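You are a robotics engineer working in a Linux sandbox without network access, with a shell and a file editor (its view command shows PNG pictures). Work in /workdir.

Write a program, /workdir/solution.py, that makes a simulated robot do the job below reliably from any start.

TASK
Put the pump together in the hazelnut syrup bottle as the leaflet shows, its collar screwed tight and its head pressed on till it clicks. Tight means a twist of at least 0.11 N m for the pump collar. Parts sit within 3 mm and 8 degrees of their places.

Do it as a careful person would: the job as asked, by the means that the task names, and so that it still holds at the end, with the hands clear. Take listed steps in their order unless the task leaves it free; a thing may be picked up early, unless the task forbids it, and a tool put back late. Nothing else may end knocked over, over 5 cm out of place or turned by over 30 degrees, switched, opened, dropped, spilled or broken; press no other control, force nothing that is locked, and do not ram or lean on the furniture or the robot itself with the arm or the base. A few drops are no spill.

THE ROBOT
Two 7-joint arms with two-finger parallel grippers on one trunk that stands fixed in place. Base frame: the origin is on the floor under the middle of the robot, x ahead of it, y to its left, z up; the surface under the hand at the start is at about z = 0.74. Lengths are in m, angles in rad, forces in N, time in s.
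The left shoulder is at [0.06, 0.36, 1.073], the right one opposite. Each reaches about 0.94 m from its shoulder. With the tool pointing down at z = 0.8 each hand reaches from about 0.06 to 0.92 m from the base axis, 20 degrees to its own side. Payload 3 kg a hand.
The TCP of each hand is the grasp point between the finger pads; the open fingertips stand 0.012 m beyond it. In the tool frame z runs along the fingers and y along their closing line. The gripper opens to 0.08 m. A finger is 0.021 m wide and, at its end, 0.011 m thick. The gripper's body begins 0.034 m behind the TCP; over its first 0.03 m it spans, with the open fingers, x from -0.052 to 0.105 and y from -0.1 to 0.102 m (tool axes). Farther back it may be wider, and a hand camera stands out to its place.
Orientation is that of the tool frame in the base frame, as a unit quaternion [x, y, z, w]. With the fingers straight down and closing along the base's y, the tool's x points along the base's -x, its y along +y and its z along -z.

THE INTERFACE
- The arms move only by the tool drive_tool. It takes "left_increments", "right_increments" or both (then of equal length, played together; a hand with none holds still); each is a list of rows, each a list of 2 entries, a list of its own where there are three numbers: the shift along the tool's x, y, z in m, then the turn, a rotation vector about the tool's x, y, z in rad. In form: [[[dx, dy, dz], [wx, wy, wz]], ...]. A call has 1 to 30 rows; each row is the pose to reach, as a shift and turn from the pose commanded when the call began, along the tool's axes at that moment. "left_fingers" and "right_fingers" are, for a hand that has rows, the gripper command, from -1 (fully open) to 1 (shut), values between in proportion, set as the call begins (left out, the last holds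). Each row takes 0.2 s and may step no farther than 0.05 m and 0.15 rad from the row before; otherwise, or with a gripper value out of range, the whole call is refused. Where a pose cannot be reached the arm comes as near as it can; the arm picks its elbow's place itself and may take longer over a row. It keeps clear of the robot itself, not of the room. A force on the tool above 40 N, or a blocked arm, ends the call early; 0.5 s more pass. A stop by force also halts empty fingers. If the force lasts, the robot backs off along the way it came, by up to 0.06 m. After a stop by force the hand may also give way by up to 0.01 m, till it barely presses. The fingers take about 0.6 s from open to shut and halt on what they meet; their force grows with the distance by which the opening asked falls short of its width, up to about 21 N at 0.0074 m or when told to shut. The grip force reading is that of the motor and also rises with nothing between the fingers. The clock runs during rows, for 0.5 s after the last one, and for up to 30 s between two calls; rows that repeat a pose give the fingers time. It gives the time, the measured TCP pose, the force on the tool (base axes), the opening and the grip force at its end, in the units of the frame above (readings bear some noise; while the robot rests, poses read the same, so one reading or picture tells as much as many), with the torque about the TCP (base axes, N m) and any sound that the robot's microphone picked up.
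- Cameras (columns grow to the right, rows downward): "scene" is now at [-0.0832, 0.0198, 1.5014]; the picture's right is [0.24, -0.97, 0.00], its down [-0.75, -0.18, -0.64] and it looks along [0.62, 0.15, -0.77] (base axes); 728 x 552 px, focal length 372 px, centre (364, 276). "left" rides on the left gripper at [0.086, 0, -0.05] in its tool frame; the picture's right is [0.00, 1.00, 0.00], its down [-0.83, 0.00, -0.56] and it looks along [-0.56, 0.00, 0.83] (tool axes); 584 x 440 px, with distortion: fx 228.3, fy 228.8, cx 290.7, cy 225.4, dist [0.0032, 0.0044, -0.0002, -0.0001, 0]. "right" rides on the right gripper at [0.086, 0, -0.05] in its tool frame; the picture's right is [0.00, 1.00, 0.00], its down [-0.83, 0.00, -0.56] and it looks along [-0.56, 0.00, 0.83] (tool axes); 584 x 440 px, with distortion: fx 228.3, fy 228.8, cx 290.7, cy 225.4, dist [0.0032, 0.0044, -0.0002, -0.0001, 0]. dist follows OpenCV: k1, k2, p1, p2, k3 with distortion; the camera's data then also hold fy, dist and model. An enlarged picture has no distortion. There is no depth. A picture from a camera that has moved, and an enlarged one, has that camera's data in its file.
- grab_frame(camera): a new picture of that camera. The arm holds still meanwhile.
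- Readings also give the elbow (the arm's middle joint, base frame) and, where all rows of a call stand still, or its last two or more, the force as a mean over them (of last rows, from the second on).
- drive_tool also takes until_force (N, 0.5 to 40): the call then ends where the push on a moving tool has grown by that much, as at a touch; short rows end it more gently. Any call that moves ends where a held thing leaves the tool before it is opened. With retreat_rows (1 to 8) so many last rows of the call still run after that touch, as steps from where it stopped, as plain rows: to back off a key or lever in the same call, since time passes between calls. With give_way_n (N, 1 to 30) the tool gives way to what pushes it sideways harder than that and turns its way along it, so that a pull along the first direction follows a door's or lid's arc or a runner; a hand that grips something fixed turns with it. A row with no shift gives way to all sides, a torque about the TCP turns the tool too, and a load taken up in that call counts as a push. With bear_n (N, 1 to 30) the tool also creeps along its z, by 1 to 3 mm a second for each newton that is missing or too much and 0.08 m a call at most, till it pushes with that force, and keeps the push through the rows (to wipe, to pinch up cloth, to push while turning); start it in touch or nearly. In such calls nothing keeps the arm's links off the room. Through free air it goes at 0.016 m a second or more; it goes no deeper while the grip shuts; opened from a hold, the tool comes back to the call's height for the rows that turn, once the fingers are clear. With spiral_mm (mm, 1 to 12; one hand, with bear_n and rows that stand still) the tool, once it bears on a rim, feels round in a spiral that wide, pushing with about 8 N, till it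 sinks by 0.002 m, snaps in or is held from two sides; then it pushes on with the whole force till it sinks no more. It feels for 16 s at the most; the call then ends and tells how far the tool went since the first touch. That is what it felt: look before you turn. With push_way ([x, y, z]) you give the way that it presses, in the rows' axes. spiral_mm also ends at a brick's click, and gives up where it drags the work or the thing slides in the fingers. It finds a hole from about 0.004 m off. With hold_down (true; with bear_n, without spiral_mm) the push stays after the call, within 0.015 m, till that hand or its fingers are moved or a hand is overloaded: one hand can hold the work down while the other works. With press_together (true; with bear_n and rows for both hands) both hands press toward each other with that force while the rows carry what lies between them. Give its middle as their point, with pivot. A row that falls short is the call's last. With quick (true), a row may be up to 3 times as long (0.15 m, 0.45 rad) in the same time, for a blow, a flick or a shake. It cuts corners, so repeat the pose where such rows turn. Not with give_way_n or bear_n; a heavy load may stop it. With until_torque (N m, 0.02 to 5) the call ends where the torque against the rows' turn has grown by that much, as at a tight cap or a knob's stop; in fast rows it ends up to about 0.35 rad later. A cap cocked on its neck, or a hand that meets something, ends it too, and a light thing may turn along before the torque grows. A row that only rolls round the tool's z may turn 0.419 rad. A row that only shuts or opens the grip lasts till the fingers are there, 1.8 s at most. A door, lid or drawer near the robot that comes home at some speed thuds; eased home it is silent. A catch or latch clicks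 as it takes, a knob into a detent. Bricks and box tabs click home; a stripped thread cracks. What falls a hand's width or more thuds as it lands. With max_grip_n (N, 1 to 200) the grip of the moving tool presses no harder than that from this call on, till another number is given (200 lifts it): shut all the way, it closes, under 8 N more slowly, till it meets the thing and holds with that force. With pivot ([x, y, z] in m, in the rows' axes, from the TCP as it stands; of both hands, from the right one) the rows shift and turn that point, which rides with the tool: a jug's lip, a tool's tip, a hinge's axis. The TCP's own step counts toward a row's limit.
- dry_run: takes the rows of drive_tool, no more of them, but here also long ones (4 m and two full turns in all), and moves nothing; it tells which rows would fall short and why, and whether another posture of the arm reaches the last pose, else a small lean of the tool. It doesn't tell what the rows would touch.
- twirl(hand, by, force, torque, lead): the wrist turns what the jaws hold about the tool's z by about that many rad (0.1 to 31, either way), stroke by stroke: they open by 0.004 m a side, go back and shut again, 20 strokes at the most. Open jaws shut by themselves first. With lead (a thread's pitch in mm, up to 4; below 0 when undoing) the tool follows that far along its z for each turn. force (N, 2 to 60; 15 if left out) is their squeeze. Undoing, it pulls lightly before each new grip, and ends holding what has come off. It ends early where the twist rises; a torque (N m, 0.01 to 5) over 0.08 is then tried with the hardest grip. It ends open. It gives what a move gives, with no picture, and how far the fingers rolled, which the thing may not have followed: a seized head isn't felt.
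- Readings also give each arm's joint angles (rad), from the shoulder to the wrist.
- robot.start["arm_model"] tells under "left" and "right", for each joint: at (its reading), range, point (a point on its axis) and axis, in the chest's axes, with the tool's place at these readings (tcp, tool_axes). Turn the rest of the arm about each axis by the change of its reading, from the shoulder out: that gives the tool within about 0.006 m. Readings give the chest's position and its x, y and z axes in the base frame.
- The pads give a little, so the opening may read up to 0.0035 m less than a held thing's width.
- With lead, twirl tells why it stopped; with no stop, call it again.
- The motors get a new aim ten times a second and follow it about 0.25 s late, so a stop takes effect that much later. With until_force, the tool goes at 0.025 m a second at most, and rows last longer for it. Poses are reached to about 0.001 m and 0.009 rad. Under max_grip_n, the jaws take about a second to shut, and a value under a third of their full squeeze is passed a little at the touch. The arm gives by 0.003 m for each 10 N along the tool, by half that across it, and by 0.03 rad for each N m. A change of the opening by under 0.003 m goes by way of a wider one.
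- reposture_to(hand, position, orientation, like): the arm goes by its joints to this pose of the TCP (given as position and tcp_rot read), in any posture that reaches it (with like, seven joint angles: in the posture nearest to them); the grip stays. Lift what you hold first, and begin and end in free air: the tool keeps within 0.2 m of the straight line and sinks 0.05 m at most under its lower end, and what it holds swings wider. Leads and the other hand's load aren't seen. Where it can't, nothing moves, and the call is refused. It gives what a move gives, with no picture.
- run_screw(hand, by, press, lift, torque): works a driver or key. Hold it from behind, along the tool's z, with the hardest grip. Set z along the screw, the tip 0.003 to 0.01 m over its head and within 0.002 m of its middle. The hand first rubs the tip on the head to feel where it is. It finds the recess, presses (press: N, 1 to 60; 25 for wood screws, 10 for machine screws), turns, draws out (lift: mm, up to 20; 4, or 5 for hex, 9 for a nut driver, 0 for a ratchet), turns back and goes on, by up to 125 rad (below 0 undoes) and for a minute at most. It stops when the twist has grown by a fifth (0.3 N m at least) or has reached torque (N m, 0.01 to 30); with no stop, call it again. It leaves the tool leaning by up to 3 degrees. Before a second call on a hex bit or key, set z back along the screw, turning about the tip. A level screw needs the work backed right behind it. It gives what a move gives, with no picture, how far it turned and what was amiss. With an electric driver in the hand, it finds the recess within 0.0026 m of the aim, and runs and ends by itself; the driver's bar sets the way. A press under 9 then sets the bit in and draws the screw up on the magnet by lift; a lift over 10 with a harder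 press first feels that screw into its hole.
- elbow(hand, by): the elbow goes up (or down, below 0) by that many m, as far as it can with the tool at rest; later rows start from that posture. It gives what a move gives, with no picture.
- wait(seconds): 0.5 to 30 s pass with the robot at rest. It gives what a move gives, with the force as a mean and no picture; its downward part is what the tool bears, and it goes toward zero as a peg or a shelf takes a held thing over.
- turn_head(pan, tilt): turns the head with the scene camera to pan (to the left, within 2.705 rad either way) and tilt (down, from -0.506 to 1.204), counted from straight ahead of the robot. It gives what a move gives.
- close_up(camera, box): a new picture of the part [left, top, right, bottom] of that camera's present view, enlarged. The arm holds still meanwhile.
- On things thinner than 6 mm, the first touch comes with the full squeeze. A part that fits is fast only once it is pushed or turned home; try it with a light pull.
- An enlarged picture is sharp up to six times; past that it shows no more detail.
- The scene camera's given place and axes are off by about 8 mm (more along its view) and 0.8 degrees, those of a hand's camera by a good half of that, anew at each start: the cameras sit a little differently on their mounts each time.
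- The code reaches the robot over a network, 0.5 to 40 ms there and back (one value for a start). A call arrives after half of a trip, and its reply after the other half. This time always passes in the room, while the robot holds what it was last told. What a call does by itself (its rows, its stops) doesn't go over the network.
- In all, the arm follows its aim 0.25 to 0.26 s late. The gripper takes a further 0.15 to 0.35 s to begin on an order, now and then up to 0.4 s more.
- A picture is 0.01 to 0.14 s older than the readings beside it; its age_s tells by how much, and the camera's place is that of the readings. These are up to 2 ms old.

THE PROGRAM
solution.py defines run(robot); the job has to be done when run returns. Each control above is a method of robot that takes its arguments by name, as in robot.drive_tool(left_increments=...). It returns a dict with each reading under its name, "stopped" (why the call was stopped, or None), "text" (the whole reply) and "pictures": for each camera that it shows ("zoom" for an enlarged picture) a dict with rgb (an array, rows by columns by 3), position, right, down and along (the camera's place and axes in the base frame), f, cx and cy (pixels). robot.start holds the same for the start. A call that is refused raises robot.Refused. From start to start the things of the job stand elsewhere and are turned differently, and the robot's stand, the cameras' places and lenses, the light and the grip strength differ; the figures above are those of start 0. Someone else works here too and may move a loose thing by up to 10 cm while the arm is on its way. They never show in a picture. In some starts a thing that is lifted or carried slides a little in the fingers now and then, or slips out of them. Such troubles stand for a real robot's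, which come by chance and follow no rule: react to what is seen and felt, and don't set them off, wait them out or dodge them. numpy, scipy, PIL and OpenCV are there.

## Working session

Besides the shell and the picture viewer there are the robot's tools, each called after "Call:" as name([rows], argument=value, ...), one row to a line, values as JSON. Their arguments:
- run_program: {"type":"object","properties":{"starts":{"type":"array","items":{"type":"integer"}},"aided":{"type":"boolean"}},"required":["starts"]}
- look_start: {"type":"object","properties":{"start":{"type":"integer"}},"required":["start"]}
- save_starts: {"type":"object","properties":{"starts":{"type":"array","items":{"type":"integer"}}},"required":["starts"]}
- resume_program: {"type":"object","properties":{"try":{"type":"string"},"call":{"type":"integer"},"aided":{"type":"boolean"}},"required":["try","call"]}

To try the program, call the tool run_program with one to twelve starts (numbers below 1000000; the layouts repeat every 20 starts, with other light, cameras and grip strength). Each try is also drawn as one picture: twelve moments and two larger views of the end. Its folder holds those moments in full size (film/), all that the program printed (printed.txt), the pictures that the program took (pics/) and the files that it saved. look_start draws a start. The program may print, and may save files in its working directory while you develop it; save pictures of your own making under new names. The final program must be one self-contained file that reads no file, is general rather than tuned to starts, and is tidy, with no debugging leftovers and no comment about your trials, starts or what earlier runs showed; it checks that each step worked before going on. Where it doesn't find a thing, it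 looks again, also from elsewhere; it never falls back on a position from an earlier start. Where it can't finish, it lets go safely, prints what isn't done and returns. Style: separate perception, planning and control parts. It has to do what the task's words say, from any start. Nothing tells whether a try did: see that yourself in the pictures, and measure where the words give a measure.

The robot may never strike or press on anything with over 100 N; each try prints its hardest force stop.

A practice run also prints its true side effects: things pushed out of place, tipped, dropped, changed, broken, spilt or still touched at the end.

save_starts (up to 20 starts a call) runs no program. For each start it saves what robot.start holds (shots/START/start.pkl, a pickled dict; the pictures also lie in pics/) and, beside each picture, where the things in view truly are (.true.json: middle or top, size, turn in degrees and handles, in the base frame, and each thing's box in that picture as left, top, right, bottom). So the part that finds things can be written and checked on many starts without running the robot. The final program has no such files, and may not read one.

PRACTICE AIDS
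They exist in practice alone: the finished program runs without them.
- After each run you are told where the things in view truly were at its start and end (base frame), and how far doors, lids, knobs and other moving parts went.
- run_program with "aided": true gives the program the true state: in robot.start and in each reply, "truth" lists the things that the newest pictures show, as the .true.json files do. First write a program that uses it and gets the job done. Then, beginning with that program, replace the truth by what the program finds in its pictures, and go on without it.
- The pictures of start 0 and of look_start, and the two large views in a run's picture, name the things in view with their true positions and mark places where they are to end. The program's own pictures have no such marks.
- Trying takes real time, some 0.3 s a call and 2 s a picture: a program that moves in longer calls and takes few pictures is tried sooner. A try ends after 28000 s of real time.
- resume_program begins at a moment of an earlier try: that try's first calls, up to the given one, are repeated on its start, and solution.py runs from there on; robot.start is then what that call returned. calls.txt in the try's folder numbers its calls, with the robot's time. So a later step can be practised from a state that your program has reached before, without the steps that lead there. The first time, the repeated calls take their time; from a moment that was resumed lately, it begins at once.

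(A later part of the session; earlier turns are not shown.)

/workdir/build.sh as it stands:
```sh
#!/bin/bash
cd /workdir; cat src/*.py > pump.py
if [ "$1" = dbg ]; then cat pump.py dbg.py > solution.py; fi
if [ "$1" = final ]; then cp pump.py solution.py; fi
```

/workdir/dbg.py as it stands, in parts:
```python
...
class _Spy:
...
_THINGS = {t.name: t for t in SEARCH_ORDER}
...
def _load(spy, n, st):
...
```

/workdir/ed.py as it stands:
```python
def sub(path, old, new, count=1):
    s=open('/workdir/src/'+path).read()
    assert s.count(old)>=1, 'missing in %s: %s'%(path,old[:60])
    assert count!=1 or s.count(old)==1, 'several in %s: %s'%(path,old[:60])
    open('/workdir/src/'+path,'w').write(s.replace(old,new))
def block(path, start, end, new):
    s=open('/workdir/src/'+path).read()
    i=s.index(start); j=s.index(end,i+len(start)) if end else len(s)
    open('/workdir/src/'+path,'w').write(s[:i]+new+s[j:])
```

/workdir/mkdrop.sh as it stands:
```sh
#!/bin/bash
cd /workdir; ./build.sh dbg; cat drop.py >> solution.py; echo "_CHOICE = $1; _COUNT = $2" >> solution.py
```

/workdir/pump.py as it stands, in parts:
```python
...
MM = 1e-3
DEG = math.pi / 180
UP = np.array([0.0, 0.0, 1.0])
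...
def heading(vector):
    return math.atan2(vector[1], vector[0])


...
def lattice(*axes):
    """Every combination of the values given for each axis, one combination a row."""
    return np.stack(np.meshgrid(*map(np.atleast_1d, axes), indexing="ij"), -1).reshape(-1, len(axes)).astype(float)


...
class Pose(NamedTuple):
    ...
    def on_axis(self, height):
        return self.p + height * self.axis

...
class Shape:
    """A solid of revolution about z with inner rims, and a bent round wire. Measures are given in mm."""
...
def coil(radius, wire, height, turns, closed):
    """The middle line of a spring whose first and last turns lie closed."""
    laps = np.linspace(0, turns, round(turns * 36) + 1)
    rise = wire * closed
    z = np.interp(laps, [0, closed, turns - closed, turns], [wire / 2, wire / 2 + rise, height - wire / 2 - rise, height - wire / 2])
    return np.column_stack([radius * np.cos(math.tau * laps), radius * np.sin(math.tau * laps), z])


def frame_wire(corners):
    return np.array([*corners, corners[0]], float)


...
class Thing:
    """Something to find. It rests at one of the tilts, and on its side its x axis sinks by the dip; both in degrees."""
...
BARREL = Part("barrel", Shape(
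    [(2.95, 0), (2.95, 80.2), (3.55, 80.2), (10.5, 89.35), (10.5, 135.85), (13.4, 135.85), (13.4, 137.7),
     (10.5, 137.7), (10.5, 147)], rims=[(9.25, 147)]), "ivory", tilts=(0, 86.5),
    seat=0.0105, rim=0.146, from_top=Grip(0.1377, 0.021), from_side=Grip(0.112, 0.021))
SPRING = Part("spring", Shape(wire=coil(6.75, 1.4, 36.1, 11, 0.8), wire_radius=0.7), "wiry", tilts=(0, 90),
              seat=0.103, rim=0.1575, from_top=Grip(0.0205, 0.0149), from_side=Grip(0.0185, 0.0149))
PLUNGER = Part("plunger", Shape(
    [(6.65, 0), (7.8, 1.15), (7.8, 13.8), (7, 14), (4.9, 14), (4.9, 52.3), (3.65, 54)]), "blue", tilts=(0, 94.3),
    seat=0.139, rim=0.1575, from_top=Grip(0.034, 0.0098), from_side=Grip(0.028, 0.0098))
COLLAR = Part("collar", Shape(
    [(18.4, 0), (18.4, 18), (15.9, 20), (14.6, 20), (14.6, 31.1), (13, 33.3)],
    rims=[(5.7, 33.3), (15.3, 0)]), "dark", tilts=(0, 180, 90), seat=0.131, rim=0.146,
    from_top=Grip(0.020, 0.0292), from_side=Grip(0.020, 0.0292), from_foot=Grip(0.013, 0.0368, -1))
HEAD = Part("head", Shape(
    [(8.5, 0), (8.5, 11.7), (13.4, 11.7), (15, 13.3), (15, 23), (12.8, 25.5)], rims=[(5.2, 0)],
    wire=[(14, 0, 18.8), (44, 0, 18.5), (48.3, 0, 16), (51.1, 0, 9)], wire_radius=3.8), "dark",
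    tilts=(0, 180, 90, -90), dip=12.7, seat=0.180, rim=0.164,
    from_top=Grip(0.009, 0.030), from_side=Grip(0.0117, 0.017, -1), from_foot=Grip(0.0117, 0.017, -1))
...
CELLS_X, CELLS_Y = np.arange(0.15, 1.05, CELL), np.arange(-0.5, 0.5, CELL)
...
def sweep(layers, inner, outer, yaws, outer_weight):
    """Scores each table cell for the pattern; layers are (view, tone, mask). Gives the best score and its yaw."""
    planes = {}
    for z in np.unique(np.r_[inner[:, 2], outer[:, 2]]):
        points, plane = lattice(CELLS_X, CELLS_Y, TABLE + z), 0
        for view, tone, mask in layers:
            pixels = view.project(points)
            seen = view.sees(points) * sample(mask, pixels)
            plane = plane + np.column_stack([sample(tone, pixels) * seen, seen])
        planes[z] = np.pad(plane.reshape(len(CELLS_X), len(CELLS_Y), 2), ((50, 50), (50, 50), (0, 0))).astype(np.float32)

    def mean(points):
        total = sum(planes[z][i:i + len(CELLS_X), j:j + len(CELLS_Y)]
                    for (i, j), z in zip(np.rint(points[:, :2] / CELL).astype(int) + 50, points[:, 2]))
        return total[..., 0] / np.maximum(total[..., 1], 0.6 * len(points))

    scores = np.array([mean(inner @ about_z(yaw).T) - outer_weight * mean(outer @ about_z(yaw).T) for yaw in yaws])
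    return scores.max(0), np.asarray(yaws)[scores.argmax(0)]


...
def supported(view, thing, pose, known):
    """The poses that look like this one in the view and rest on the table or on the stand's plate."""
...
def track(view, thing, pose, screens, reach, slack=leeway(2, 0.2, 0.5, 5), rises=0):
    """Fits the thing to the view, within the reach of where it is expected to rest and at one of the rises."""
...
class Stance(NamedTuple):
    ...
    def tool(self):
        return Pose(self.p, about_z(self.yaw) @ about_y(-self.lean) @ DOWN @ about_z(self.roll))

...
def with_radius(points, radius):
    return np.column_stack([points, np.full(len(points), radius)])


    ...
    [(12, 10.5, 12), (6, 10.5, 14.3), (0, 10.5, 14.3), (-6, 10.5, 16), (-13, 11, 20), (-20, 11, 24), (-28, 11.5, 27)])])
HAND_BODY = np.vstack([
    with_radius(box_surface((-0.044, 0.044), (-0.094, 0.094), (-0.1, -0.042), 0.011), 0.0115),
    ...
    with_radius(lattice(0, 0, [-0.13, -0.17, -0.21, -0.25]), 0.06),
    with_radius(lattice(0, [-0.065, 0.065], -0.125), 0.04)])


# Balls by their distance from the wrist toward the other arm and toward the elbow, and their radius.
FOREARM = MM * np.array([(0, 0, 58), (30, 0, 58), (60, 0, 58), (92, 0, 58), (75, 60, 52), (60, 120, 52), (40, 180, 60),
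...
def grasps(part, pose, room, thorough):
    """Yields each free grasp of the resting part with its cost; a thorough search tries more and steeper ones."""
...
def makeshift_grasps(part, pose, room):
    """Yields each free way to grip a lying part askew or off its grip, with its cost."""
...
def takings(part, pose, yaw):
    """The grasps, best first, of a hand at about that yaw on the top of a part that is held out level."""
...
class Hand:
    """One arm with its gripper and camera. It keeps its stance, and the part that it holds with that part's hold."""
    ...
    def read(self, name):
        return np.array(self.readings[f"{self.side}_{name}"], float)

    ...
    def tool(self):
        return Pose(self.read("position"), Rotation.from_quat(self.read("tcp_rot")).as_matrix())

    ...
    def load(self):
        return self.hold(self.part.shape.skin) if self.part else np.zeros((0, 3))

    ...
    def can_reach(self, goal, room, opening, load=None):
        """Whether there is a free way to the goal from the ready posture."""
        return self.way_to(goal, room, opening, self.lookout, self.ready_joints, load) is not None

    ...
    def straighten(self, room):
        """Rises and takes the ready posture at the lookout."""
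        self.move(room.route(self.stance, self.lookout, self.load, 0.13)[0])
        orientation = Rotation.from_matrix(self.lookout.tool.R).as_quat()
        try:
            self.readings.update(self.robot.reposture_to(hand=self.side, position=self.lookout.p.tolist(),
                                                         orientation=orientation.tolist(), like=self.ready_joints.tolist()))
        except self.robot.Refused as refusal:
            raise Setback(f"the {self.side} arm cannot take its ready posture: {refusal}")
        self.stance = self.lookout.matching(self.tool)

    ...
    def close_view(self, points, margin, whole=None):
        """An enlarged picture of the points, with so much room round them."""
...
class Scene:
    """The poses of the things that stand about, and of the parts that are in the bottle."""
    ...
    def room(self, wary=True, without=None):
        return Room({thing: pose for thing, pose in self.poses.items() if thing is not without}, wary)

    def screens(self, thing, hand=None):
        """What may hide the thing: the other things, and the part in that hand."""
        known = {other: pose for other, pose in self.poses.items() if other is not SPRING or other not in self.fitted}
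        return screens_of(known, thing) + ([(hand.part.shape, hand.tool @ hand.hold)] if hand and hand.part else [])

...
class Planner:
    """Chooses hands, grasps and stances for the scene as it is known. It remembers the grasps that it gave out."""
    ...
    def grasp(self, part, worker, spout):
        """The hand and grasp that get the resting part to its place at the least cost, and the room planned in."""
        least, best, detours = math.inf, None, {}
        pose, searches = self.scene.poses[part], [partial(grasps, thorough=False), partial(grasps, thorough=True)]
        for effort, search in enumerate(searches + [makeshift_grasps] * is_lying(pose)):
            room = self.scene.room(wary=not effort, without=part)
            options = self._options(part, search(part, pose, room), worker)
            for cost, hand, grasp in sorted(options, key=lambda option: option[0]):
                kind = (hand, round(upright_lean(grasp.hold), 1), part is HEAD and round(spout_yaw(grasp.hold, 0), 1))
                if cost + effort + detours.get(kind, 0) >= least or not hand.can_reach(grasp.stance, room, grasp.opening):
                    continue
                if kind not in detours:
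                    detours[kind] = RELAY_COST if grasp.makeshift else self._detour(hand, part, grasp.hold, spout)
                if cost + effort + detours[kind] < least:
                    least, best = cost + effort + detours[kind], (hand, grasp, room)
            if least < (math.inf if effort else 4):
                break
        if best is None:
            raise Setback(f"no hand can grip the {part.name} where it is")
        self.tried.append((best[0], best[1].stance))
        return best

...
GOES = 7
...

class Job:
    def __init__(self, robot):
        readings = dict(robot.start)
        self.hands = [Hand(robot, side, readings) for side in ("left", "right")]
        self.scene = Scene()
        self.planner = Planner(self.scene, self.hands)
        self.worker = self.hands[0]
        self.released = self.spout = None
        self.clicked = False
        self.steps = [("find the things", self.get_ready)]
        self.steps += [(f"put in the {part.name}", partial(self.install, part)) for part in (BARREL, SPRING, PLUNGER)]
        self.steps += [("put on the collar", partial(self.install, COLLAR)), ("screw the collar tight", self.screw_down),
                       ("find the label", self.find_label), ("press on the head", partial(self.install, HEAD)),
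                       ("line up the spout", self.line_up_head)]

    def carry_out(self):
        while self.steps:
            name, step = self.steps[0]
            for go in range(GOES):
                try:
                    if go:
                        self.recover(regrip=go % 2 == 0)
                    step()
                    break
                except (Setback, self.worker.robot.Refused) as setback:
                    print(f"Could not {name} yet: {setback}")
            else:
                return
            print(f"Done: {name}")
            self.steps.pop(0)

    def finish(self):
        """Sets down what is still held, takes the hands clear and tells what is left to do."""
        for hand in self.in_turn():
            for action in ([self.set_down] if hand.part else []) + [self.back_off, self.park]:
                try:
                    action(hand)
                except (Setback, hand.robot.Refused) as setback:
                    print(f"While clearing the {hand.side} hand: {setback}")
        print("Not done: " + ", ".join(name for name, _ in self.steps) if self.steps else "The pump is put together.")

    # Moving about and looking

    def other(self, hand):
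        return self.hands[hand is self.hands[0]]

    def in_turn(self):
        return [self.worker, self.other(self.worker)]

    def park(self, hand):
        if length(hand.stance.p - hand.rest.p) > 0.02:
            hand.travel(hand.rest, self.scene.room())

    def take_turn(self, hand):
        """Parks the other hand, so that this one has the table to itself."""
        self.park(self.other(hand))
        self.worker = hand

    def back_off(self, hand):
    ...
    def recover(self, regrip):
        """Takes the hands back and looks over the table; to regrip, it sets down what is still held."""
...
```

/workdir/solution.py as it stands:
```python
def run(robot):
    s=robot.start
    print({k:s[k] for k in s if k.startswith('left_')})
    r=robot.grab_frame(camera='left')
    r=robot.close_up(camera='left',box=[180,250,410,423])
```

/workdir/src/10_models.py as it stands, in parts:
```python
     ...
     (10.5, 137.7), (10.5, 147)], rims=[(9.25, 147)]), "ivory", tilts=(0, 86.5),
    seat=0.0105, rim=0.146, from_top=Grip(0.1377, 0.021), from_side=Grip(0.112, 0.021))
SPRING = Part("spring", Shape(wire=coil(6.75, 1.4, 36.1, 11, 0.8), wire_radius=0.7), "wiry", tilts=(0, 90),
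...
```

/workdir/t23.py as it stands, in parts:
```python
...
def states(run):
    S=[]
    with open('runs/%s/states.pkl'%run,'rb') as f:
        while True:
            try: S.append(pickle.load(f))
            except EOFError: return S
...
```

```bash
cd /workdir && sed -i 's/from_side=Grip(0.112, 0.021)/from_side=Grip(0.108, 0.021)/' src/10_models.py && ./build.sh dbg && cat > t34.py <<'E'
import sys,pickle,numpy as np
import solution as S
from solution import *
run,n=sys.argv[1],int(sys.argv[2]); L=[]
with open('runs/%s/states.pkl'%run,'rb') as f:
    while True:
        try: L.append(pickle.load(f))
        except EOFError: break
st=[s for s in L if s[0]==n][0]
class R: 
    Refused=Exception
    start=None
spy=S._Spy(R); job=S._job[0]=S._load(spy,*st); job.spy=spy
part=S._THINGS[sys.argv[3]]
for t,p in job.scene.poses.items(): print(t.name,p.p*1000,p.axis,heading(p.R[:,0])/DEG)
pose=job.scene.poses[part]; room=job.scene.room(wary=False,without=part)
for name,g in (('thorough',list(grasps(part,pose,room,True))),('makeshift',list(makeshift_grasps(part,pose,room)))):
    print(name,len(g))
    for c,x in sorted(g,key=lambda e:e[0])[:10]: print('  ',round(c,2),x.stance.p*1000,x.stance.yaw/DEG,x.stance.lean/DEG,[h.can_reach(x.stance,room,x.opening) for h in job.hands])
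print('grip at',pose.on_axis(0.12)*1000)
import time;t=time.time()
try: print(job.planner.grasp(part,job.worker,job.spout)[1].stance)
except Setback as e: print(e)
print(time.time()-t)
E
python3 t34.py 031_start68 102 barrel; ls runs/031_start68/dbg_011*
```

```text
leaflet [724.98 -84.3  740.  ] [0. 0. 1.] 4.0
drying stand [586.32 151.87 739.4 ] [0.01 0.01 1.  ] -97.88125483261996
bottle [ 529.28 -113.19  740.  ] [0. 0. 1.] 0.0
head [434.64 157.68 739.82] [0. 0. 1.] -130.5701478760902
collar [397.25 249.09 739.86] [-0.   -0.01  1.  ] 0.03244271199596401
plunger [409.64  67.54 740.03] [0. 0. 1.] -0.0007217479120406233
spring [625.34 233.11 739.99] [-0.  0.  1.] -119.96064456137886
barrel [568.33  88.04 757.3 ] [-0.18 -0.98  0.06] -10.251562387831568
thorough 0
makeshift 0
grip at [547.01 -29.84 764.42]
  [102 t=0 real=4] grasp ['barrel', 'left', '']
no hand can grip the barrel where it is
3.792982816696167
runs/031_start68/dbg_0110_bottle.jpg
runs/031_start68/dbg_0111_barrel.jpg
runs/031_start68/dbg_0112_barrel.jpg
```

View /workdir/runs/031_start68/film.png

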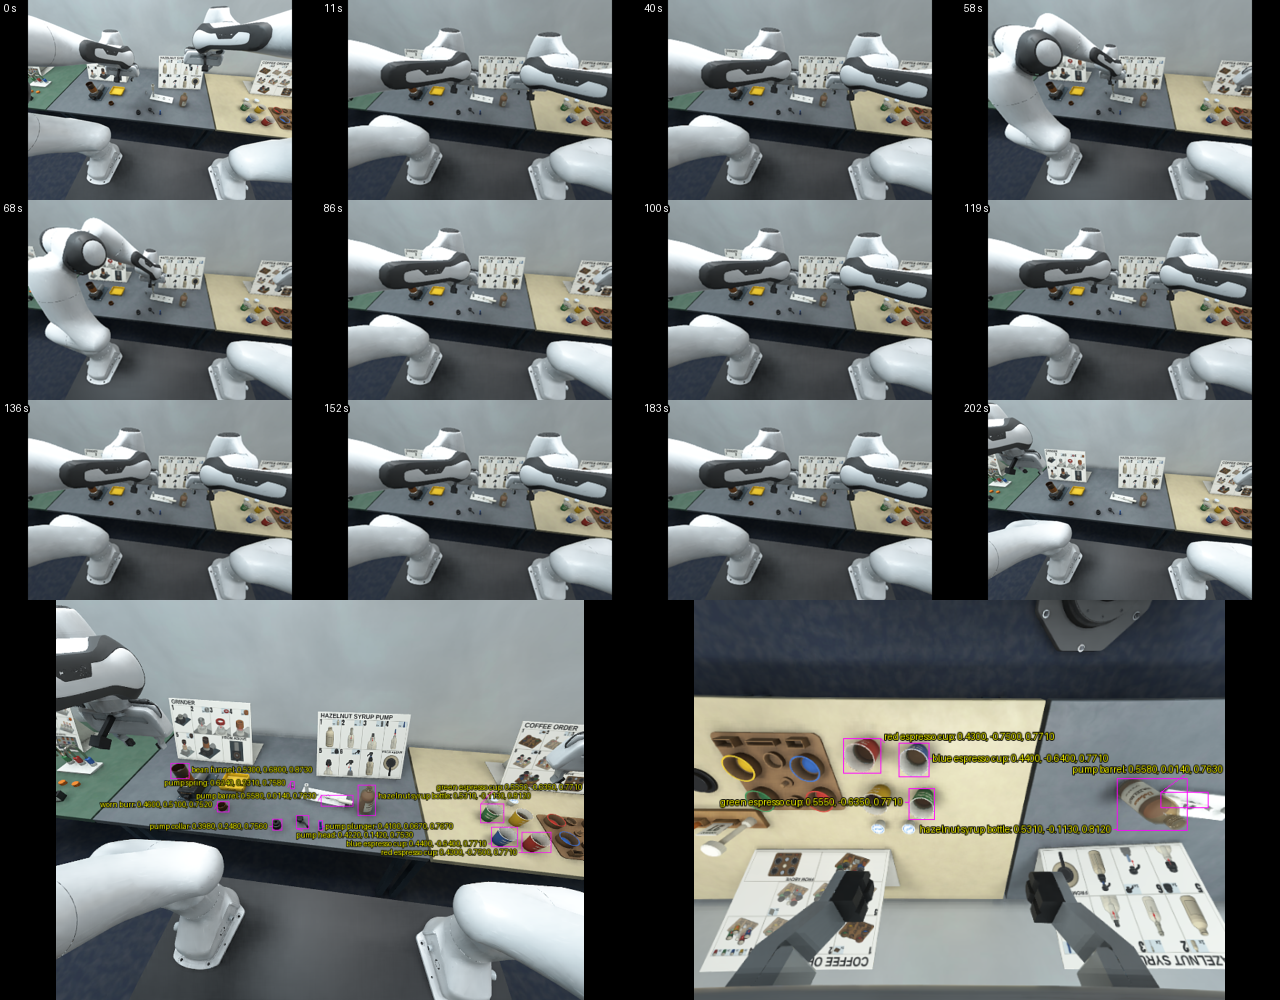

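```bash
cd /workdir && awk 'length>120{print FILENAME": "FNR": "length": "$0}' src/*.py; grep -n 'print(' src/*.py; python3 -m pyflakes --version; python3 -m pycodestyle --version; python3 --version; cat ed.py
```

```text
src/10_models.py: 113: 133:     z = np.interp(laps, [0, closed, turns - closed, turns], [wire / 2, wire / 2 + rise, height - wire / 2 - rise, height - wire / 2])
src/10_models.py: 160: 122: LEAFLET = Thing("leaflet", Shape(wire=frame_wire([(0, -210, 0), (0, 210, 0), (153, 210, 265), (153, -210, 265)])), "pale")
src/20_view.py: 122: 121:         offset = offsets[best + 2] + np.clip((before - after) / np.minimum(2 * (before - 2 * top + after), -1e-9), -1, 1)
src/25_find.py: 78: 121:         planes[z] = np.pad(plane.reshape(len(CELLS_X), len(CELLS_Y), 2), ((50, 50), (50, 50), (0, 0))).astype(np.float32)
src/30_plan.py: 57: 122: FINGER = np.vstack([lattice(np.linspace(-wide, wide, 5), np.linspace(0, thick, 4), z) for z, wide, thick in MM * np.array(
src/30_plan.py: 291: 122:     """The hold after the flat pads have pushed the part's axis into the plane between them, unless they meet its ends."""
src/40_control.py: 134: 124:                                                          orientation=orientation.tolist(), like=self.ready_joints.tolist()))
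src/50_scene.py: 100: 121:                 yield hand, hand.close_view([foot + thing.shape.height / 2 * UP], size, whole), foot + thing.shape.middle
src/50_scene.py: 134: 125:         starts = [pose] + [other for other in supported(view, part, pose, self.poses) if abs(other.p[2] - pose.p[2]) > 0.006]
src/55_choose.py: 30: 122:                 if cost + effort + detours.get(kind, 0) >= least or not hand.can_reach(grasp.stance, room, grasp.opening):
src/55_choose.py: 91: 122:         """A stance within reach that holds the hand's part just over a free spot of the table, as it would rest there."""
src/60_job.py: 7: 125: SIDE_STEPS = ((0, 0), (1, 0), (-1, 0), (0, 1), (0, -1), (2, 0), (-2, 0), (1, 1), (1, -1), (-1, 1), (-1, -1), (0, 2), (0, -2))
src/60_job.py: 24: 121:         self.steps += [("put on the collar", partial(self.install, COLLAR)), ("screw the collar tight", self.screw_down),
src/60_job.py: 177: 126:             grasp = min(takings(part, pose, planned.stance.yaw), key=lambda each: abs(each.stance.roll - planned.stance.roll))
src/60_job.py: 382: 146:             print("   turn", angle, step, turned, (hand.stance.p[2] - seated) / MM, hand.read("ft_force"), hand.read("ft_torque"), hand.tool.axis)
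src/50_scene.py:189:        print("   coils", share)
src/60_job.py:38:                    print(f"Could not {name} yet: {setback}")
src/60_job.py:41:            print(f"Done: {name}")
src/60_job.py:51:                    print(f"While clearing the {hand.side} hand: {setback}")
src/60_job.py:52:        print("Not done: " + ", ".join(name for name, _ in self.steps) if self.steps else "The pump is put together.")
src/60_job.py:258:        print("   short", (hand.foot[2] - bottom[2]) / MM, hand.read("ft_force"))
src/60_job.py:278:            print("   rim", (hand.foot - place) / MM)
src/60_job.py:287:            print("   press", depth, hand.tool(hand.hold.p)[2] - seat[2], hand.read("ft_force"))
src/60_job.py:342:            print("   stroke", stalled, (height - seated) / MM)
src/60_job.py:382:            print("   turn", angle, step, turned, (hand.stance.p[2] - seated) / MM, hand.read("ft_force"), hand.read("ft_torque"), hand.tool.axis)
src/60_job.py:399:            print("   tighten", turned / DEG, arrived, hand.read("ft_force"), hand.read("ft_torque"))
src/60_job.py:416:            print("   label", seen and seen / DEG)
src/60_job.py:440:            print("   lined", aside / MM, askew / DEG, pose.tilt / DEG)
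Python 3.13.15
def sub(path, old, new, count=1):
    s=open('/workdir/src/'+path).read()
    assert s.count(old)>=1, 'missing in %s: %s'%(path,old[:60])
    assert count!=1 or s.count(old)==1, 'several in %s: %s'%(path,old[:60])
    open('/workdir/src/'+path,'w').write(s.replace(old,new))
def block(path, start, end, new):
    s=open('/workdir/src/'+path).read()
    i=s.index(start); j=s.index(end,i+len(start)) if end else len(s)
    open('/workdir/src/'+path,'w').write(s[:i]+new+s[j:])
python3.13: No module named pyflakes
python3.13: No module named pycodestyle
```

```bash
cd /workdir && cp -r src src_bak1 && python3 - <<'E'
from ed import *
sub('10_models.py','''    rise = wire * closed
    z = np.interp(laps, [0, closed, turns - closed, turns], [wire / 2, wire / 2 + rise, height - wire / 2 - rise, height - wire / 2])
''','''    low, high, rise = wire / 2, height - wire / 2, wire * closed
    z = np.interp(laps, [0, closed, turns - closed, turns], [low, low + rise, high - rise, high])
''')
sub('10_models.py','''LEAFLET = Thing("leaflet", Shape(wire=frame_wire([(0, -210, 0), (0, 210, 0), (153, 210, 265), (153, -210, 265)])), "pale")''',
'''LEAFLET = Thing("leaflet", Shape(wire=frame_wire(
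    [(0, -210, 0), (0, 210, 0), (153, 210, 265), (153, -210, 265)])), "pale")''')
sub('20_view.py','''        offset = offsets[best + 2] + np.clip((before - after) / np.minimum(2 * (before - 2 * top + after), -1e-9), -1, 1)
''','''        bend = np.minimum(before - 2 * top + after, -1e-9)
        offset = offsets[best + 2] + np.clip((before - after) / bend / 2, -1, 1)
''')
sub('25_find.py','''        planes[z] = np.pad(plane.reshape(len(CELLS_X), len(CELLS_Y), 2), ((50, 50), (50, 50), (0, 0))).astype(np.float32)
''','''        plane = plane.reshape(len(CELLS_X), len(CELLS_Y), 2).astype(np.float32)
        planes[z] = np.pad(plane, ((border, border), (border, border), (0, 0)))
''')
sub('25_find.py','''    planes = {}
''','''    planes, border = {}, 50
''')
sub('25_find.py','.astype(int) + 50,','.astype(int) + border,')
block('30_plan.py','FINGER = np.vstack(','HAND_BODY','''# Cuts through a finger: the place along the tool's z, the half width and the thickness.
FINGER_CUTS = MM * np.array([(12, 10.5, 12), (6, 10.5, 14.3), (0, 10.5, 14.3), (-6, 10.5, 16), (-13, 11, 20),
                             (-20, 11, 24), (-28, 11.5, 27)])
FINGER = np.vstack([lattice(np.linspace(-wide, wide, 5), np.linspace(0, thick, 4), z)
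                    for z, wide, thick in FINGER_CUTS])
''')
sub('30_plan.py','''    with_radius(lattice(0, [-0.065, 0.065], -0.125), 0.04)])


''','''    with_radius(lattice(0, [-0.065, 0.065], -0.125), 0.04)])
''')
sub('30_plan.py','''"""The hold after the flat pads have pushed the part's axis into the plane between them, unless they meet its ends."""''','''"""The hold once the flat pads have pushed the part's axis into the plane between them, unless on its ends."""''')
block('40_control.py','        orientation = Rotation.from_matrix(self.lookout','        self.stance = self.lookout.matching','''        orientation = Rotation.from_matrix(self.lookout.tool.R).as_quat()
        self.readings.update(self.robot.reposture_to(hand=self.side, position=self.lookout.p.tolist(),
                                                     orientation=orientation.tolist(), like=self.ready_joints.tolist()))
''')
sub('50_scene.py','''                yield hand, hand.close_view([foot + thing.shape.height / 2 * UP], size, whole), foot + thing.shape.middle
''','''                view = hand.close_view([foot + thing.shape.height / 2 * UP], size, whole)
                yield hand, view, foot + thing.shape.middle
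''')
sub('50_scene.py','''        starts = [pose] + [other for other in supported(view, part, pose, self.poses) if abs(other.p[2] - pose.p[2]) > 0.006]
        matches = [track(view, part, start, self.screens(part), reach, slack) for start in starts]
''','''        others = [other for other in supported(view, part, pose, self.poses) if abs(other.p[2] - pose.p[2]) > 0.006]
        matches = [track(view, part, start, self.screens(part), reach, slack) for start in [pose] + others]
''')
sub('55_choose.py','''                if cost + effort + detours.get(kind, 0) >= least or not hand.can_reach(grasp.stance, room, grasp.opening):
                    continue
''','''                cost += effort
                if cost + detours.get(kind, 0) >= least or not hand.can_reach(grasp.stance, room, grasp.opening):
                    continue
''')
sub('55_choose.py','''                if cost + effort + detours[kind] < least:
                    least, best = cost + effort + detours[kind], (hand, grasp, room)''','''                if cost + detours[kind] < least:
                    least, best = cost + detours[kind], (hand, grasp, room)''')
sub('55_choose.py','''"""A stance within reach that holds the hand's part just over a free spot of the table, as it would rest there."""''','''"""A stance within reach that holds the hand's part just over a free spot, the way it would rest there."""''')
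sub('60_job.py','''SIDE_STEPS = ((0, 0), (1, 0), (-1, 0), (0, 1), (0, -1), (2, 0), (-2, 0), (1, 1), (1, -1), (-1, 1), (-1, -1), (0, 2), (0, -2))
''','''SIDE_STEPS = ((0, 0), (1, 0), (-1, 0), (0, 1), (0, -1), (2, 0), (-2, 0),
              (1, 1), (1, -1), (-1, 1), (-1, -1), (0, 2), (0, -2))
''')
block('60_job.py','class Job:','    # Moving about and looking','''class Job:
    """The steps that are left to do, and how each is carried out and checked."""

    def __init__(self, robot):
        readings = dict(robot.start)
        self.hands = [Hand(robot, side, readings) for side in ("left", "right")]
        self.scene = Scene()
        self.planner = Planner(self.scene, self.hands)
        self.troubles = (Setback, robot.Refused, ValueError, cv2.error)
        self.worker = self.hands[0]
        self.released = None  # The part that was let go over the bottle and has not been looked at since.
        self.spout = None  # The heading that the spout is to have.
        self.clicked = False
        self.steps = [("find the things", self.get_ready),
                      ("put in the barrel", partial(self.install, BARREL)),
                      ("put in the spring", partial(self.install, SPRING)),
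                      ("put in the plunger", partial(self.install, PLUNGER)),
                      ("put on the collar", partial(self.install, COLLAR)),
                      ("screw the collar tight", self.screw_down),
                      ("find the label", self.find_label),
                      ("press on the head", partial(self.install, HEAD)),
                      ("line up the spout", self.line_up_head)]

    def carry_out(self):
        """Takes the steps in their order, each in several goes if need be, and stops at one that fails."""
        while self.steps:
            name, step = self.steps[0]
            for go in range(GOES):
                try:
                    if go:
                        self.recover(regrip=go % 2 == 0)
                    step()
                    break
                except self.troubles as trouble:
                    print(f"Could not {name} yet: {trouble}")
            else:
                return
            print(f"Done: {name}")
            self.steps.pop(0)

    def finish(self):
        """Sets down what is still held, takes the hands clear and tells what is left to do."""
        for hand in self.in_turn():
            for action in ([self.set_down] if hand.part else []) + [self.back_off, self.park]:
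                try:
                    action(hand)
                except self.troubles as trouble:
                    print(f"While clearing the {hand.side} hand: {trouble}")
        print("Not done: " + ", ".join(name for name, _ in self.steps) if self.steps else "The pump is put together.")

''')
sub('60_job.py','''            grasp = min(takings(part, pose, planned.stance.yaw), key=lambda each: abs(each.stance.roll - planned.stance.roll))
''','''            grasp = min(takings(part, pose, planned.stance.yaw),
                        key=lambda each: abs(each.stance.roll - planned.stance.roll))
''')
E
cat > build.sh <<'E'
#!/bin/bash
cd /workdir; cat src/*.py > pump.py
if [ "$1" = dbg ]; then cat pump.py dbg.py > solution.py; fi
if [ "$1" = final ]; then grep -v 'print("   ' pump.py | cat -s | python3 -c "
import re,sys
s=open('pump.py').read()
s=re.sub(r'(?m)^ *print\(\"   .*\n','',s)
s=re.sub(r'\n{4,}','\n\n\n',s)
open('solution.py','w').write(s)"; fi
E
./build.sh final; awk 'length>120{print FNR": "length": "$0}' solution.py; wc solution.py; python3 - <<'E'
import ast,re,collections
s=open('/workdir/solution.py').read(); t=ast.parse(s)
words=collections.Counter(re.findall(r'[A-Za-z_]\w*',s))
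for n in ast.walk(t):
    if isinstance(n,(ast.FunctionDef,ast.ClassDef)) and words[n.name]<2: print('unused',n.name)
    if isinstance(n,ast.FunctionDef):
        st={x.id for x in ast.walk(n) if isinstance(x,ast.Name) and isinstance(x.ctx,ast.Store)}|{a.arg for a in n.args.args}
        ld={x.id for x in ast.walk(n) if isinstance(x,ast.Name) and isinstance(x.ctx,ast.Load)}
        for v in st-ld-{'_','self','cls'}: print('unused local',n.name,v)
for n in t.body:
    if isinstance(n,ast.Assign):
        for x in ast.walk(n.targets[0]):
            if isinstance(x,ast.Name) and words[x.id]<2: print('unused',x.id)
E
grep -n -B3 -A1 '^# ====' solution.py | head -120
```

```text
  2120  12315 105371 solution.py
unused __call__
unused __matmul__
unused PARTS
24-    """A step did not work out; the job looks again and has another go."""
25-
26-
27:# ======================================================================================
28-# Geometry
29:# ======================================================================================
30-
--
103-        return math.acos(np.clip(self.R[2, 2], -1, 1))
104-
105-
106:# ======================================================================================
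107-# Models of the things
108:# ======================================================================================
109-
--
290-    from_top=Grip(0.009, 0.030), from_side=Grip(0.0117, 0.017, -1), from_foot=Grip(0.0117, 0.017, -1))
291-PARTS = (BARREL, SPRING, PLUNGER, COLLAR, HEAD)
292-
293:# ======================================================================================
294-# Perception: pictures, and fitting shapes to their edges
295:# ======================================================================================
296-
--
547-    return np.array([sideways * MM, sideways * MM, upward * MM, tilt * DEG, tilt * DEG, yaw * DEG])
548-
549-
550:# ======================================================================================
551-# Perception: finding things on the table
552:# ======================================================================================
553-
--
789-                           for contrast in [np.percentile(side * steps, 25, axis=1) * usable])
790-    return wrap(middle) if strength > 0.22 else None
791-
792:# ======================================================================================
793-# Planning: stances, the arms' reach, obstacles, routes and grasps
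794:# ======================================================================================
795-
--
1142-    return spots[np.argsort(np.abs(spots[:, 1]) / 10 - np.array(gaps))][:8]
1143-
1144-
1145:# ======================================================================================
1146-# Control: the hands and their cameras
1147:# ======================================================================================
1148-
--
1341-        return share > 0.55
1342-
1343-
1344:# ======================================================================================
1345-# The scene: what is known of the things, kept up to date through the hands' cameras
1346:# ======================================================================================
1347-
--
1547-        return match.pose if match.support > 0.42 and (part is not BARREL or shows_bore(view, match.pose)) else None
1548-
1549-
1550:# ======================================================================================
1551-# Planning: which hand does what
1552:# ======================================================================================
1553-
--
1648-                return stance
1649-        raise Setback(f"there is no place to set the {hand.part.name} down")
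1650-
1651:# ======================================================================================
1652-# The job
1653:# ======================================================================================
1654-
```

```bash
cd /workdir && mv src/50_scene.py src/27_scene.py && mv src/55_choose.py src/35_choose.py && python3 - <<'E'
from ed import *
sub('27_scene.py','# The scene: what is known of the things, kept up to date through the hands\' cameras','# Perception: what is known of the things, kept up to date through the hands\' cameras')
sub('10_models.py','PARTS = (BARREL, SPRING, PLUNGER, COLLAR, HEAD)\n','')
E
cat > build.sh <<'E'
#!/bin/bash
cd /workdir; python3 - "$1" <<'P'
import re,sys,glob
s='\n\n\n'.join(open(f).read().strip('\n') for f in sorted(glob.glob('src/*.py')))+'\n'
dev=s+'\nPARTS = (BARREL, SPRING, PLUNGER, COLLAR, HEAD)\n'
open('pump.py','w').write(dev)
if sys.argv[1]=='dbg': open('solution.py','w').write(dev+open('dbg.py').read())
if sys.argv[1]=='final': open('solution.py','w').write(re.sub(r'(?m)^ *print\("   .*\n','',s))
P
E
./build.sh final && python3 -c "import solution" && grep -c . solution.py && grep -n 'print(' solution.py
```

```text
1768
1699:                    print(f"Could not {name} yet: {trouble}")
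1702:            print(f"Done: {name}")
1712:                    print(f"While clearing the {hand.side} hand: {trouble}")
1713:        print("Not done: " + ", ".join(name for name, _ in self.steps) if self.steps else "The pump is put together.")
```

Call:
run_program(starts=[100,101,102,103,104,105,106,107,108,109])

```text
start 100: the program ran to its end; ended at 502 s after 399 calls; force stops 0; side effects: none; picture: runs/033_start100/film.png
truly, at the start (base frame, m): hazelnut syrup bottle middle [0.44, -0.026, 0.812], turned -110.0 degrees; pump barrel middle [0.571, 0.306, 0.825], turned -70.0 degrees; pump spring middle [0.616, -0.034, 0.758], turned 75.0 degrees; pump plunger middle [0.512, 0.003, 0.767], turned -142.0 degrees; pump collar middle [0.439, 0.089, 0.756], turned 132.0 degrees; pump head middle [0.711, 0.25, 0.753], turned 1.0 degrees; drying stand middle [0.597, 0.233, 0.773], turned -70.0 degrees; pump leaflet middle [0.864, 0.014, 0.873], turned -92.0 degrees
truly, at the end (base frame, m): hazelnut syrup bottle middle [0.443, -0.025, 0.812], turned -101.0 degrees; pump barrel middle [0.442, -0.024, 0.824], turned -65.0 degrees; pump plunger middle [0.442, -0.024, 0.906], turned -146.0 degrees; pump collar middle [0.443, -0.025, 0.888], turned 145.0 degrees; pump head middle [0.423, -0.02, 0.933], turned -103.0 degrees; blue espresso cup middle [0.49, -0.54, 0.771], turned -85.0 degrees; red espresso cup middle [0.48, -0.65, 0.771], turned -78.0 degrees
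Done: find the things
Done: put in the barrel
Done: put in the spring
Done: put in the plunger
Done: put on the collar
Done: screw the collar tight
Done: find the label
Done: press on the head
Done: line up the spout
The pump is put together.

start 101: the program ran to its end; ended at 537 s after 401 calls; force stops 1, the hardest at 40 N; side effects: none; picture: runs/033_start101/film.png
truly, at the start (base frame, m): hazelnut syrup bottle middle [0.318, -0.104, 0.812], turned 59.0 degrees; pump barrel middle [0.361, 0.18, 0.825], turned -88.0 degrees; pump spring middle [0.539, 0.111, 0.758], turned 110.0 degrees; pump plunger middle [0.285, 0.172, 0.747], turned 93.0 degrees; pump collar middle [0.487, -0.14, 0.756], turned 113.0 degrees; pump head middle [0.274, -0.042, 0.753], turned 122.0 degrees; pump leaflet middle [0.805, -0.039, 0.873], turned -90.0 degrees; green espresso cup middle [0.455, -0.585, 0.771], turned -110.0 degrees; milk portion middle [0.55, -0.635, 0.753], turned -60.0 degrees; drying stand middle [0.364, 0.102, 0.773], turned -88.0 degrees; blue espresso cup middle [0.34, -0.59, 0.771], turned -85.0 degrees
truly, at the end (base frame, m): hazelnut syrup bottle middle [0.318, -0.107, 0.812], turned 61.0 degrees; pump barrel middle [0.318, -0.107, 0.824], turned -88.0 degrees; pump plunger middle [0.318, -0.107, 0.906], turned 108.0 degrees; pump collar middle [0.318, -0.107, 0.887], turned 119.0 degrees; pump head middle [0.335, -0.116, 0.933], turned 61.0 degrees; bean funnel middle [0.43, 0.73, 0.873], turned -90.0 degrees; blue espresso cup middle [0.34, -0.59, 0.771], turned -85.0 degrees; green espresso cup middle [0.455, -0.585, 0.771], turned -110.0 degrees; worn burr middle [0.36, 0.56, 0.752], turned -70.0 degrees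; red espresso cup middle [0.33, -0.7, 0.771], turned -78.0 degrees; yellow espresso cup middle [0.445, -0.695, 0.771], turned -65.0 degrees; scrap tray middle [0.51, 0.56, 0.754], turned -90.0 degrees; milk portion middle [0.55, -0.635, 0.753], turned -60.0 degrees
Done: find the things
Done: put in the barrel
Done: put in the spring
Done: put in the plunger
Could not put on the collar yet: the collar is not where it was
Done: put on the collar
Done: screw the collar tight
Done: find the label
Done: press on the head
Done: line up the spout
The pump is put together.

start 102: the program ran to its end; ended at 456 s after 349 calls; force stops 0; side effects: none; picture: runs/033_start102/film.png
truly, at the start (base frame, m): hazelnut syrup bottle middle [0.58, -0.185, 0.812], turned -25.0 degrees; pump barrel middle [0.646, 0.206, 0.825], turned -91.0 degrees; pump spring middle [0.531, 0.186, 0.758], turned -109.0 degrees; pump plunger middle [0.69, 0.269, 0.767], turned -15.0 degrees; pump collar middle [0.567, -0.099, 0.756], turned -93.0 degrees; pump head middle [0.572, 0.254, 0.753], turned 60.0 degrees; drying stand middle [0.644, 0.128, 0.773], turned -91.0 degrees; pump leaflet middle [0.854, 0.027, 0.873], turned -85.0 degrees; blue espresso cup middle [0.49, -0.59, 0.771], turned -85.0 degrees; green espresso cup middle [0.605, -0.585, 0.771], turned -110.0 degrees
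truly, at the end (base frame, m): hazelnut syrup bottle middle [0.581, -0.184, 0.812], turned -22.0 degrees; pump barrel middle [0.58, -0.184, 0.824], turned -88.0 degrees; pump plunger middle [0.58, -0.184, 0.906], turned -13.0 degrees; pump collar middle [0.581, -0.184, 0.887], turned -95.0 degrees; pump head middle [0.573, -0.201, 0.933], turned -23.0 degrees; bean funnel middle [0.58, 0.73, 0.873], turned -90.0 degrees; blue espresso cup middle [0.49, -0.59, 0.771], turned -85.0 degrees; worn burr middle [0.51, 0.56, 0.752], turned -70.0 degrees; red espresso cup middle [0.48, -0.7, 0.771], turned -78.0 degrees
Done: find the things
Done: put in the barrel
Done: put in the spring
Done: put in the plunger
Done: put on the collar
Done: screw the collar tight
Done: find the label
Done: press on the head
Done: line up the spout
The pump is put together.

start 103: the program ran to its end; ended at 513 s after 412 calls; force stops 0; side effects: none; picture: runs/033_start103/film.png
truly, at the start (base frame, m): hazelnut syrup bottle middle [0.504, -0.141, 0.812], turned 47.0 degrees; pump barrel middle [0.449, 0.127, 0.825], turned -101.0 degrees; pump spring middle [0.339, -0.033, 0.758], turned 17.0 degrees; pump plunger middle [0.333, -0.139, 0.767], turned 126.0 degrees; pump collar middle [0.531, 0.092, 0.756], turned -128.0 degrees; pump head middle [0.558, -0.013, 0.753], turned 125.0 degrees; pump leaflet middle [0.726, -0.165, 0.873], turned -88.0 degrees
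truly, at the end (base frame, m): hazelnut syrup bottle middle [0.5, -0.145, 0.812], turned 52.0 degrees; pump barrel middle [0.5, -0.145, 0.824], turned -85.0 degrees; pump plunger middle [0.5, -0.145, 0.906], turned 120.0 degrees; pump collar middle [0.5, -0.145, 0.888], turned -124.0 degrees; pump head middle [0.515, -0.156, 0.934], turned 52.0 degrees; bean funnel middle [0.43, 0.63, 0.873], turned -90.0 degrees; worn burr middle [0.36, 0.46, 0.752], turned -70.0 degrees; blue espresso cup middle [0.34, -0.69, 0.771], turned -85.0 degrees; green espresso cup middle [0.455, -0.685, 0.771], turned -110.0 degrees; scrap tray middle [0.51, 0.46, 0.754], turned -90.0 degrees
Done: find the things
Done: put in the barrel
Done: put in the spring
Done: put in the plunger
Could not put on the collar yet: the collar is not where it was
Done: put on the collar
Done: screw the collar tight
Done: find the label
Done: press on the head
Done: line up the spout
The pump is put together.

start 104: the program ran to its end; ended at 438 s after 349 calls; force stops 0; side effects: none; picture: runs/033_start104/film.png
truly, at the start (base frame, m): hazelnut syrup bottle middle [0.455, -0.155, 0.812], turned 175.0 degrees; pump barrel middle [0.53, 0.108, 0.825], turned -90.0 degrees; pump spring middle [0.483, 0.008, 0.758], turned -4.0 degrees; pump plunger middle [0.325, 0.026, 0.767], turned 144.0 degrees; pump collar middle [0.334, -0.096, 0.756], turned 15.0 degrees; pump head middle [0.621, 0.049, 0.753], turned 111.0 degrees; drying stand middle [0.53, 0.03, 0.773], turned -90.0 degrees; pump leaflet middle [0.818, -0.071, 0.873], turned -91.0 degrees
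truly, at the end (base frame, m): hazelnut syrup bottle middle [0.453, -0.156, 0.812], turned 179.0 degrees; pump barrel middle [0.452, -0.156, 0.824], turned -86.0 degrees; pump spring middle [0.453, -0.156, 0.861], turned 5.0 degrees; pump plunger middle [0.452, -0.156, 0.906], turned 149.0 degrees; pump collar middle [0.453, -0.156, 0.887], turned 18.0 degrees; pump head middle [0.452, -0.137, 0.933], turned 179.0 degrees; bean funnel middle [0.48, 0.63, 0.873], turned -90.0 degrees; blue espresso cup middle [0.39, -0.69, 0.771], turned -85.0 degrees; worn burr middle [0.41, 0.46, 0.752], turned -70.0 degrees; green espresso cup middle [0.505, -0.685, 0.771], turned -110.0 degrees
Done: find the things
Done: put in the barrel
Done: put in the spring
Done: put in the plunger
Done: put on the collar
Done: screw the collar tight
Done: find the label
Done: press on the head
Done: line up the spout
The pump is put together.

start 105: the program ran to its end; ended at 461 s after 359 calls; force stops 0; side effects: none; picture: runs/033_start105/film.png
truly, at the start (base frame, m): hazelnut syrup bottle middle [0.487, 0.125, 0.812], turned -175.0 degrees; pump barrel middle [0.594, 0.218, 0.825], turned -91.0 degrees; pump spring middle [0.66, 0.042, 0.758], turned -27.0 degrees; pump plunger middle [0.443, -0.031, 0.767], turned 4.0 degrees; pump collar middle [0.463, 0.209, 0.756], turned 60.0 degrees; pump head middle [0.653, 0.157, 0.753], turned -25.0 degrees; worn burr middle [0.46, 0.56, 0.752], turned -70.0 degrees; scrap tray middle [0.61, 0.56, 0.754], turned -90.0 degrees; bean funnel middle [0.53, 0.73, 0.873], turned -90.0 degrees; pump leaflet middle [0.873, -0.031, 0.873], turned -82.0 degrees; drying stand middle [0.593, 0.14, 0.773], turned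 -91.0 degrees
truly, at the end (base frame, m): hazelnut syrup bottle middle [0.485, 0.126, 0.812], turned -173.0 degrees; pump barrel middle [0.485, 0.126, 0.824], turned -89.0 degrees; pump plunger middle [0.484, 0.126, 0.906], turned 6.0 degrees; pump collar middle [0.485, 0.126, 0.887], turned 62.0 degrees; pump head middle [0.482, 0.145, 0.933], turned -174.0 degrees; bean funnel middle [0.53, 0.73, 0.873], turned -90.0 degrees; blue espresso cup middle [0.44, -0.59, 0.771], turned -85.0 degrees; worn burr middle [0.46, 0.56, 0.752], turned -70.0 degrees; red espresso cup middle [0.43, -0.7, 0.771], turned -78.0 degrees; green espresso cup middle [0.555, -0.585, 0.771], turned -110.0 degrees
Done: find the things
Done: put in the barrel
Done: put in the spring
Done: put in the plunger
Done: put on the collar
Done: screw the collar tight
Done: find the label
Done: press on the head
Done: line up the spout
The pump is put together.

start 106: the program ran to its end; ended at 446 s after 355 calls; force stops 0; side effects: none; picture: runs/033_start106/film.png
truly, at the start (base frame, m): hazelnut syrup bottle middle [0.391, -0.079, 0.812], turned 172.0 degrees; pump barrel middle [0.585, 0.035, 0.825], turned -101.0 degrees; pump spring middle [0.311, 0.162, 0.758], turned 168.0 degrees; pump plunger middle [0.476, -0.15, 0.767], turned -31.0 degrees; pump collar middle [0.452, 0.203, 0.756], turned -46.0 degrees; pump head middle [0.299, 0.079, 0.753], turned 178.0 degrees; pump leaflet middle [0.782, -0.027, 0.873], turned -92.0 degrees; drying stand middle [0.57, -0.042, 0.773], turned -101.0 degrees; scrap tray middle [0.51, 0.51, 0.754], turned -90.0 degrees
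truly, at the end (base frame, m): hazelnut syrup bottle middle [0.392, -0.079, 0.812], turned 177.0 degrees; pump barrel middle [0.392, -0.079, 0.824], turned -85.0 degrees; pump plunger middle [0.392, -0.079, 0.906], turned -19.0 degrees; pump collar middle [0.392, -0.079, 0.888], turned -37.0 degrees; pump head middle [0.393, -0.06, 0.934], turned 176.0 degrees; bean funnel middle [0.43, 0.68, 0.873], turned -90.0 degrees; blue espresso cup middle [0.34, -0.64, 0.771], turned -85.0 degrees; worn burr middle [0.36, 0.51, 0.752], turned -70.0 degrees; green espresso cup middle [0.455, -0.635, 0.771], turned -110.0 degrees; scrap tray middle [0.51, 0.51, 0.754], turned -90.0 degrees; red espresso cup middle [0.33, -0.75, 0.771], turned -78.0 degrees; yellow espresso cup middle [0.445, -0.745, 0.771], turned -65.0 degrees
Done: find the things
Done: put in the barrel
Done: put in the spring
Done: put in the plunger
Done: put on the collar
Done: screw the collar tight
Done: find the label
Done: press on the head
Done: line up the spout
The pump is put together.

start 107: the program ran to its end; ended at 437 s after 337 calls; force stops 0; side effects: none; picture: runs/033_start107/film.png
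truly, at the start (base frame, m): hazelnut syrup bottle middle [0.5, -0.182, 0.812], turned 170.0 degrees; pump barrel middle [0.544, 0.064, 0.825], turned -57.0 degrees; pump spring middle [0.4, 0.038, 0.758], turned 72.0 degrees; pump plunger middle [0.459, 0.099, 0.767], turned 1.0 degrees; pump collar middle [0.45, 0.007, 0.756], turned 24.0 degrees; pump head middle [0.635, -0.021, 0.765], turned -139.0 degrees; drying stand middle [0.587, -0.001, 0.773], turned -57.0 degrees
truly, at the end (base frame, m): hazelnut syrup bottle middle [0.496, -0.187, 0.812], turned 173.0 degrees; pump barrel middle [0.496, -0.187, 0.824], turned -54.0 degrees; pump spring middle [0.496, -0.188, 0.861], turned 75.0 degrees; pump plunger middle [0.495, -0.187, 0.906], turned 4.0 degrees; pump collar middle [0.496, -0.187, 0.887], turned 15.0 degrees; pump head middle [0.498, -0.167, 0.933], turned 171.0 degrees; bean funnel middle [0.53, 0.63, 0.873], turned -90.0 degrees; blue espresso cup middle [0.44, -0.69, 0.771], turned -85.0 degrees; worn burr middle [0.46, 0.46, 0.752], turned -70.0 degrees
Done: find the things
Done: put in the barrel
Done: put in the spring
Done: put in the plunger
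Done: put on the collar
Done: screw the collar tight
Done: find the label
Done: press on the head
Done: line up the spout
The pump is put together.

start 108: the program ran to its end; ended at 206 s after 208 calls; force stops 0; side effects: none; picture: runs/033_start108/film.png
truly, at the start (base frame, m): hazelnut syrup bottle middle [0.531, -0.112, 0.812], turned -32.0 degrees; pump barrel middle [0.588, 0.153, 0.825], turned -98.0 degrees; pump spring middle [0.624, 0.231, 0.758], turned -178.0 degrees; pump plunger middle [0.41, 0.067, 0.767], turned 11.0 degrees; pump collar middle [0.397, 0.248, 0.756], turned -177.0 degrees; pump head middle [0.422, 0.142, 0.753], turned -40.0 degrees; pump leaflet middle [0.826, -0.076, 0.873], turned -86.0 degrees; drying stand middle [0.577, 0.075, 0.773], turned -98.0 degrees; worn burr middle [0.46, 0.51, 0.752], turned -70.0 degrees; scrap tray middle [0.61, 0.51, 0.754], turned -90.0 degrees; bean funnel middle [0.53, 0.68, 0.873], turned -90.0 degrees
truly, at the end (base frame, m): hazelnut syrup bottle middle [0.531, -0.112, 0.812], turned -32.0 degrees; pump barrel middle [0.542, -0.014, 0.765], turned -19.0 degrees; pump spring middle [0.624, 0.231, 0.758], turned -178.0 degrees; pump plunger middle [0.41, 0.067, 0.767], turned 11.0 degrees; pump collar middle [0.397, 0.248, 0.756], turned -177.0 degrees; pump head middle [0.422, 0.142, 0.753], turned -40.0 degrees; bean funnel middle [0.53, 0.68, 0.873], turned -90.0 degrees; blue espresso cup middle [0.44, -0.64, 0.771], turned -85.0 degrees; worn burr middle [0.46, 0.51, 0.752], turned -70.0 degrees; red espresso cup middle [0.43, -0.75, 0.771], turned -78.0 degrees; green espresso cup middle [0.555, -0.635, 0.771], turned -110.0 degrees
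Done: find the things
Could not put in the barrel yet: the left hand was stopped: stopped in row 12 (left hand): the held thing left the tool; the commanded pose is now the measured one
Could not put in the barrel yet: no hand can grip the barrel where it is
Could not put in the barrel yet: no hand can grip the barrel where it is
Could not put in the barrel yet: no hand can grip the barrel where it is
Could not put in the barrel yet: no hand can grip the barrel where it is
Could not put in the barrel yet: no hand can grip the barrel where it is
Could not put in the barrel yet: no hand can grip the barrel where it is
Not done: put in the barrel, put in the spring, put in the plunger, put on the collar, screw the collar tight, find the label, press on the head, line up the spout

start 109: the program ran to its end; ended at 515 s after 393 calls; force stops 0; side effects: none; picture: runs/033_start109/film.png
truly, at the start (base frame, m): hazelnut syrup bottle middle [0.524, -0.117, 0.812], turned 17.0 degrees; pump barrel middle [0.591, 0.128, 0.825], turned -83.0 degrees; pump spring middle [0.657, 0.033, 0.747], turned -83.0 degrees; pump plunger middle [0.672, 0.19, 0.767], turned -136.0 degrees; pump collar middle [0.539, 0.256, 0.756], turned 123.0 degrees; pump head middle [0.645, -0.123, 0.753], turned 161.0 degrees; drying stand middle [0.6, 0.051, 0.773], turned -83.0 degrees; pump leaflet middle [0.836, 0.069, 0.873], turned -96.0 degrees
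truly, at the end (base frame, m): hazelnut syrup bottle middle [0.522, -0.118, 0.812], turned 22.0 degrees; pump barrel middle [0.522, -0.118, 0.824], turned -78.0 degrees; pump plunger middle [0.522, -0.118, 0.906], turned -130.0 degrees; pump collar middle [0.522, -0.118, 0.888], turned 132.0 degrees; pump head middle [0.53, -0.136, 0.933], turned 22.0 degrees; bean funnel middle [0.53, 0.68, 0.873], turned -90.0 degrees; blue espresso cup middle [0.44, -0.64, 0.771], turned -85.0 degrees; worn burr middle [0.46, 0.51, 0.752], turned -70.0 degrees; red espresso cup middle [0.43, -0.75, 0.771], turned -78.0 degrees; green espresso cup middle [0.555, -0.635, 0.771], turned -110.0 degrees
Done: find the things
Done: put in the barrel
Done: put in the spring
Done: put in the plunger
Done: put on the collar
Done: screw the collar tight
Done: find the label
Done: press on the head
Done: line up the spout
The pump is put together.
```

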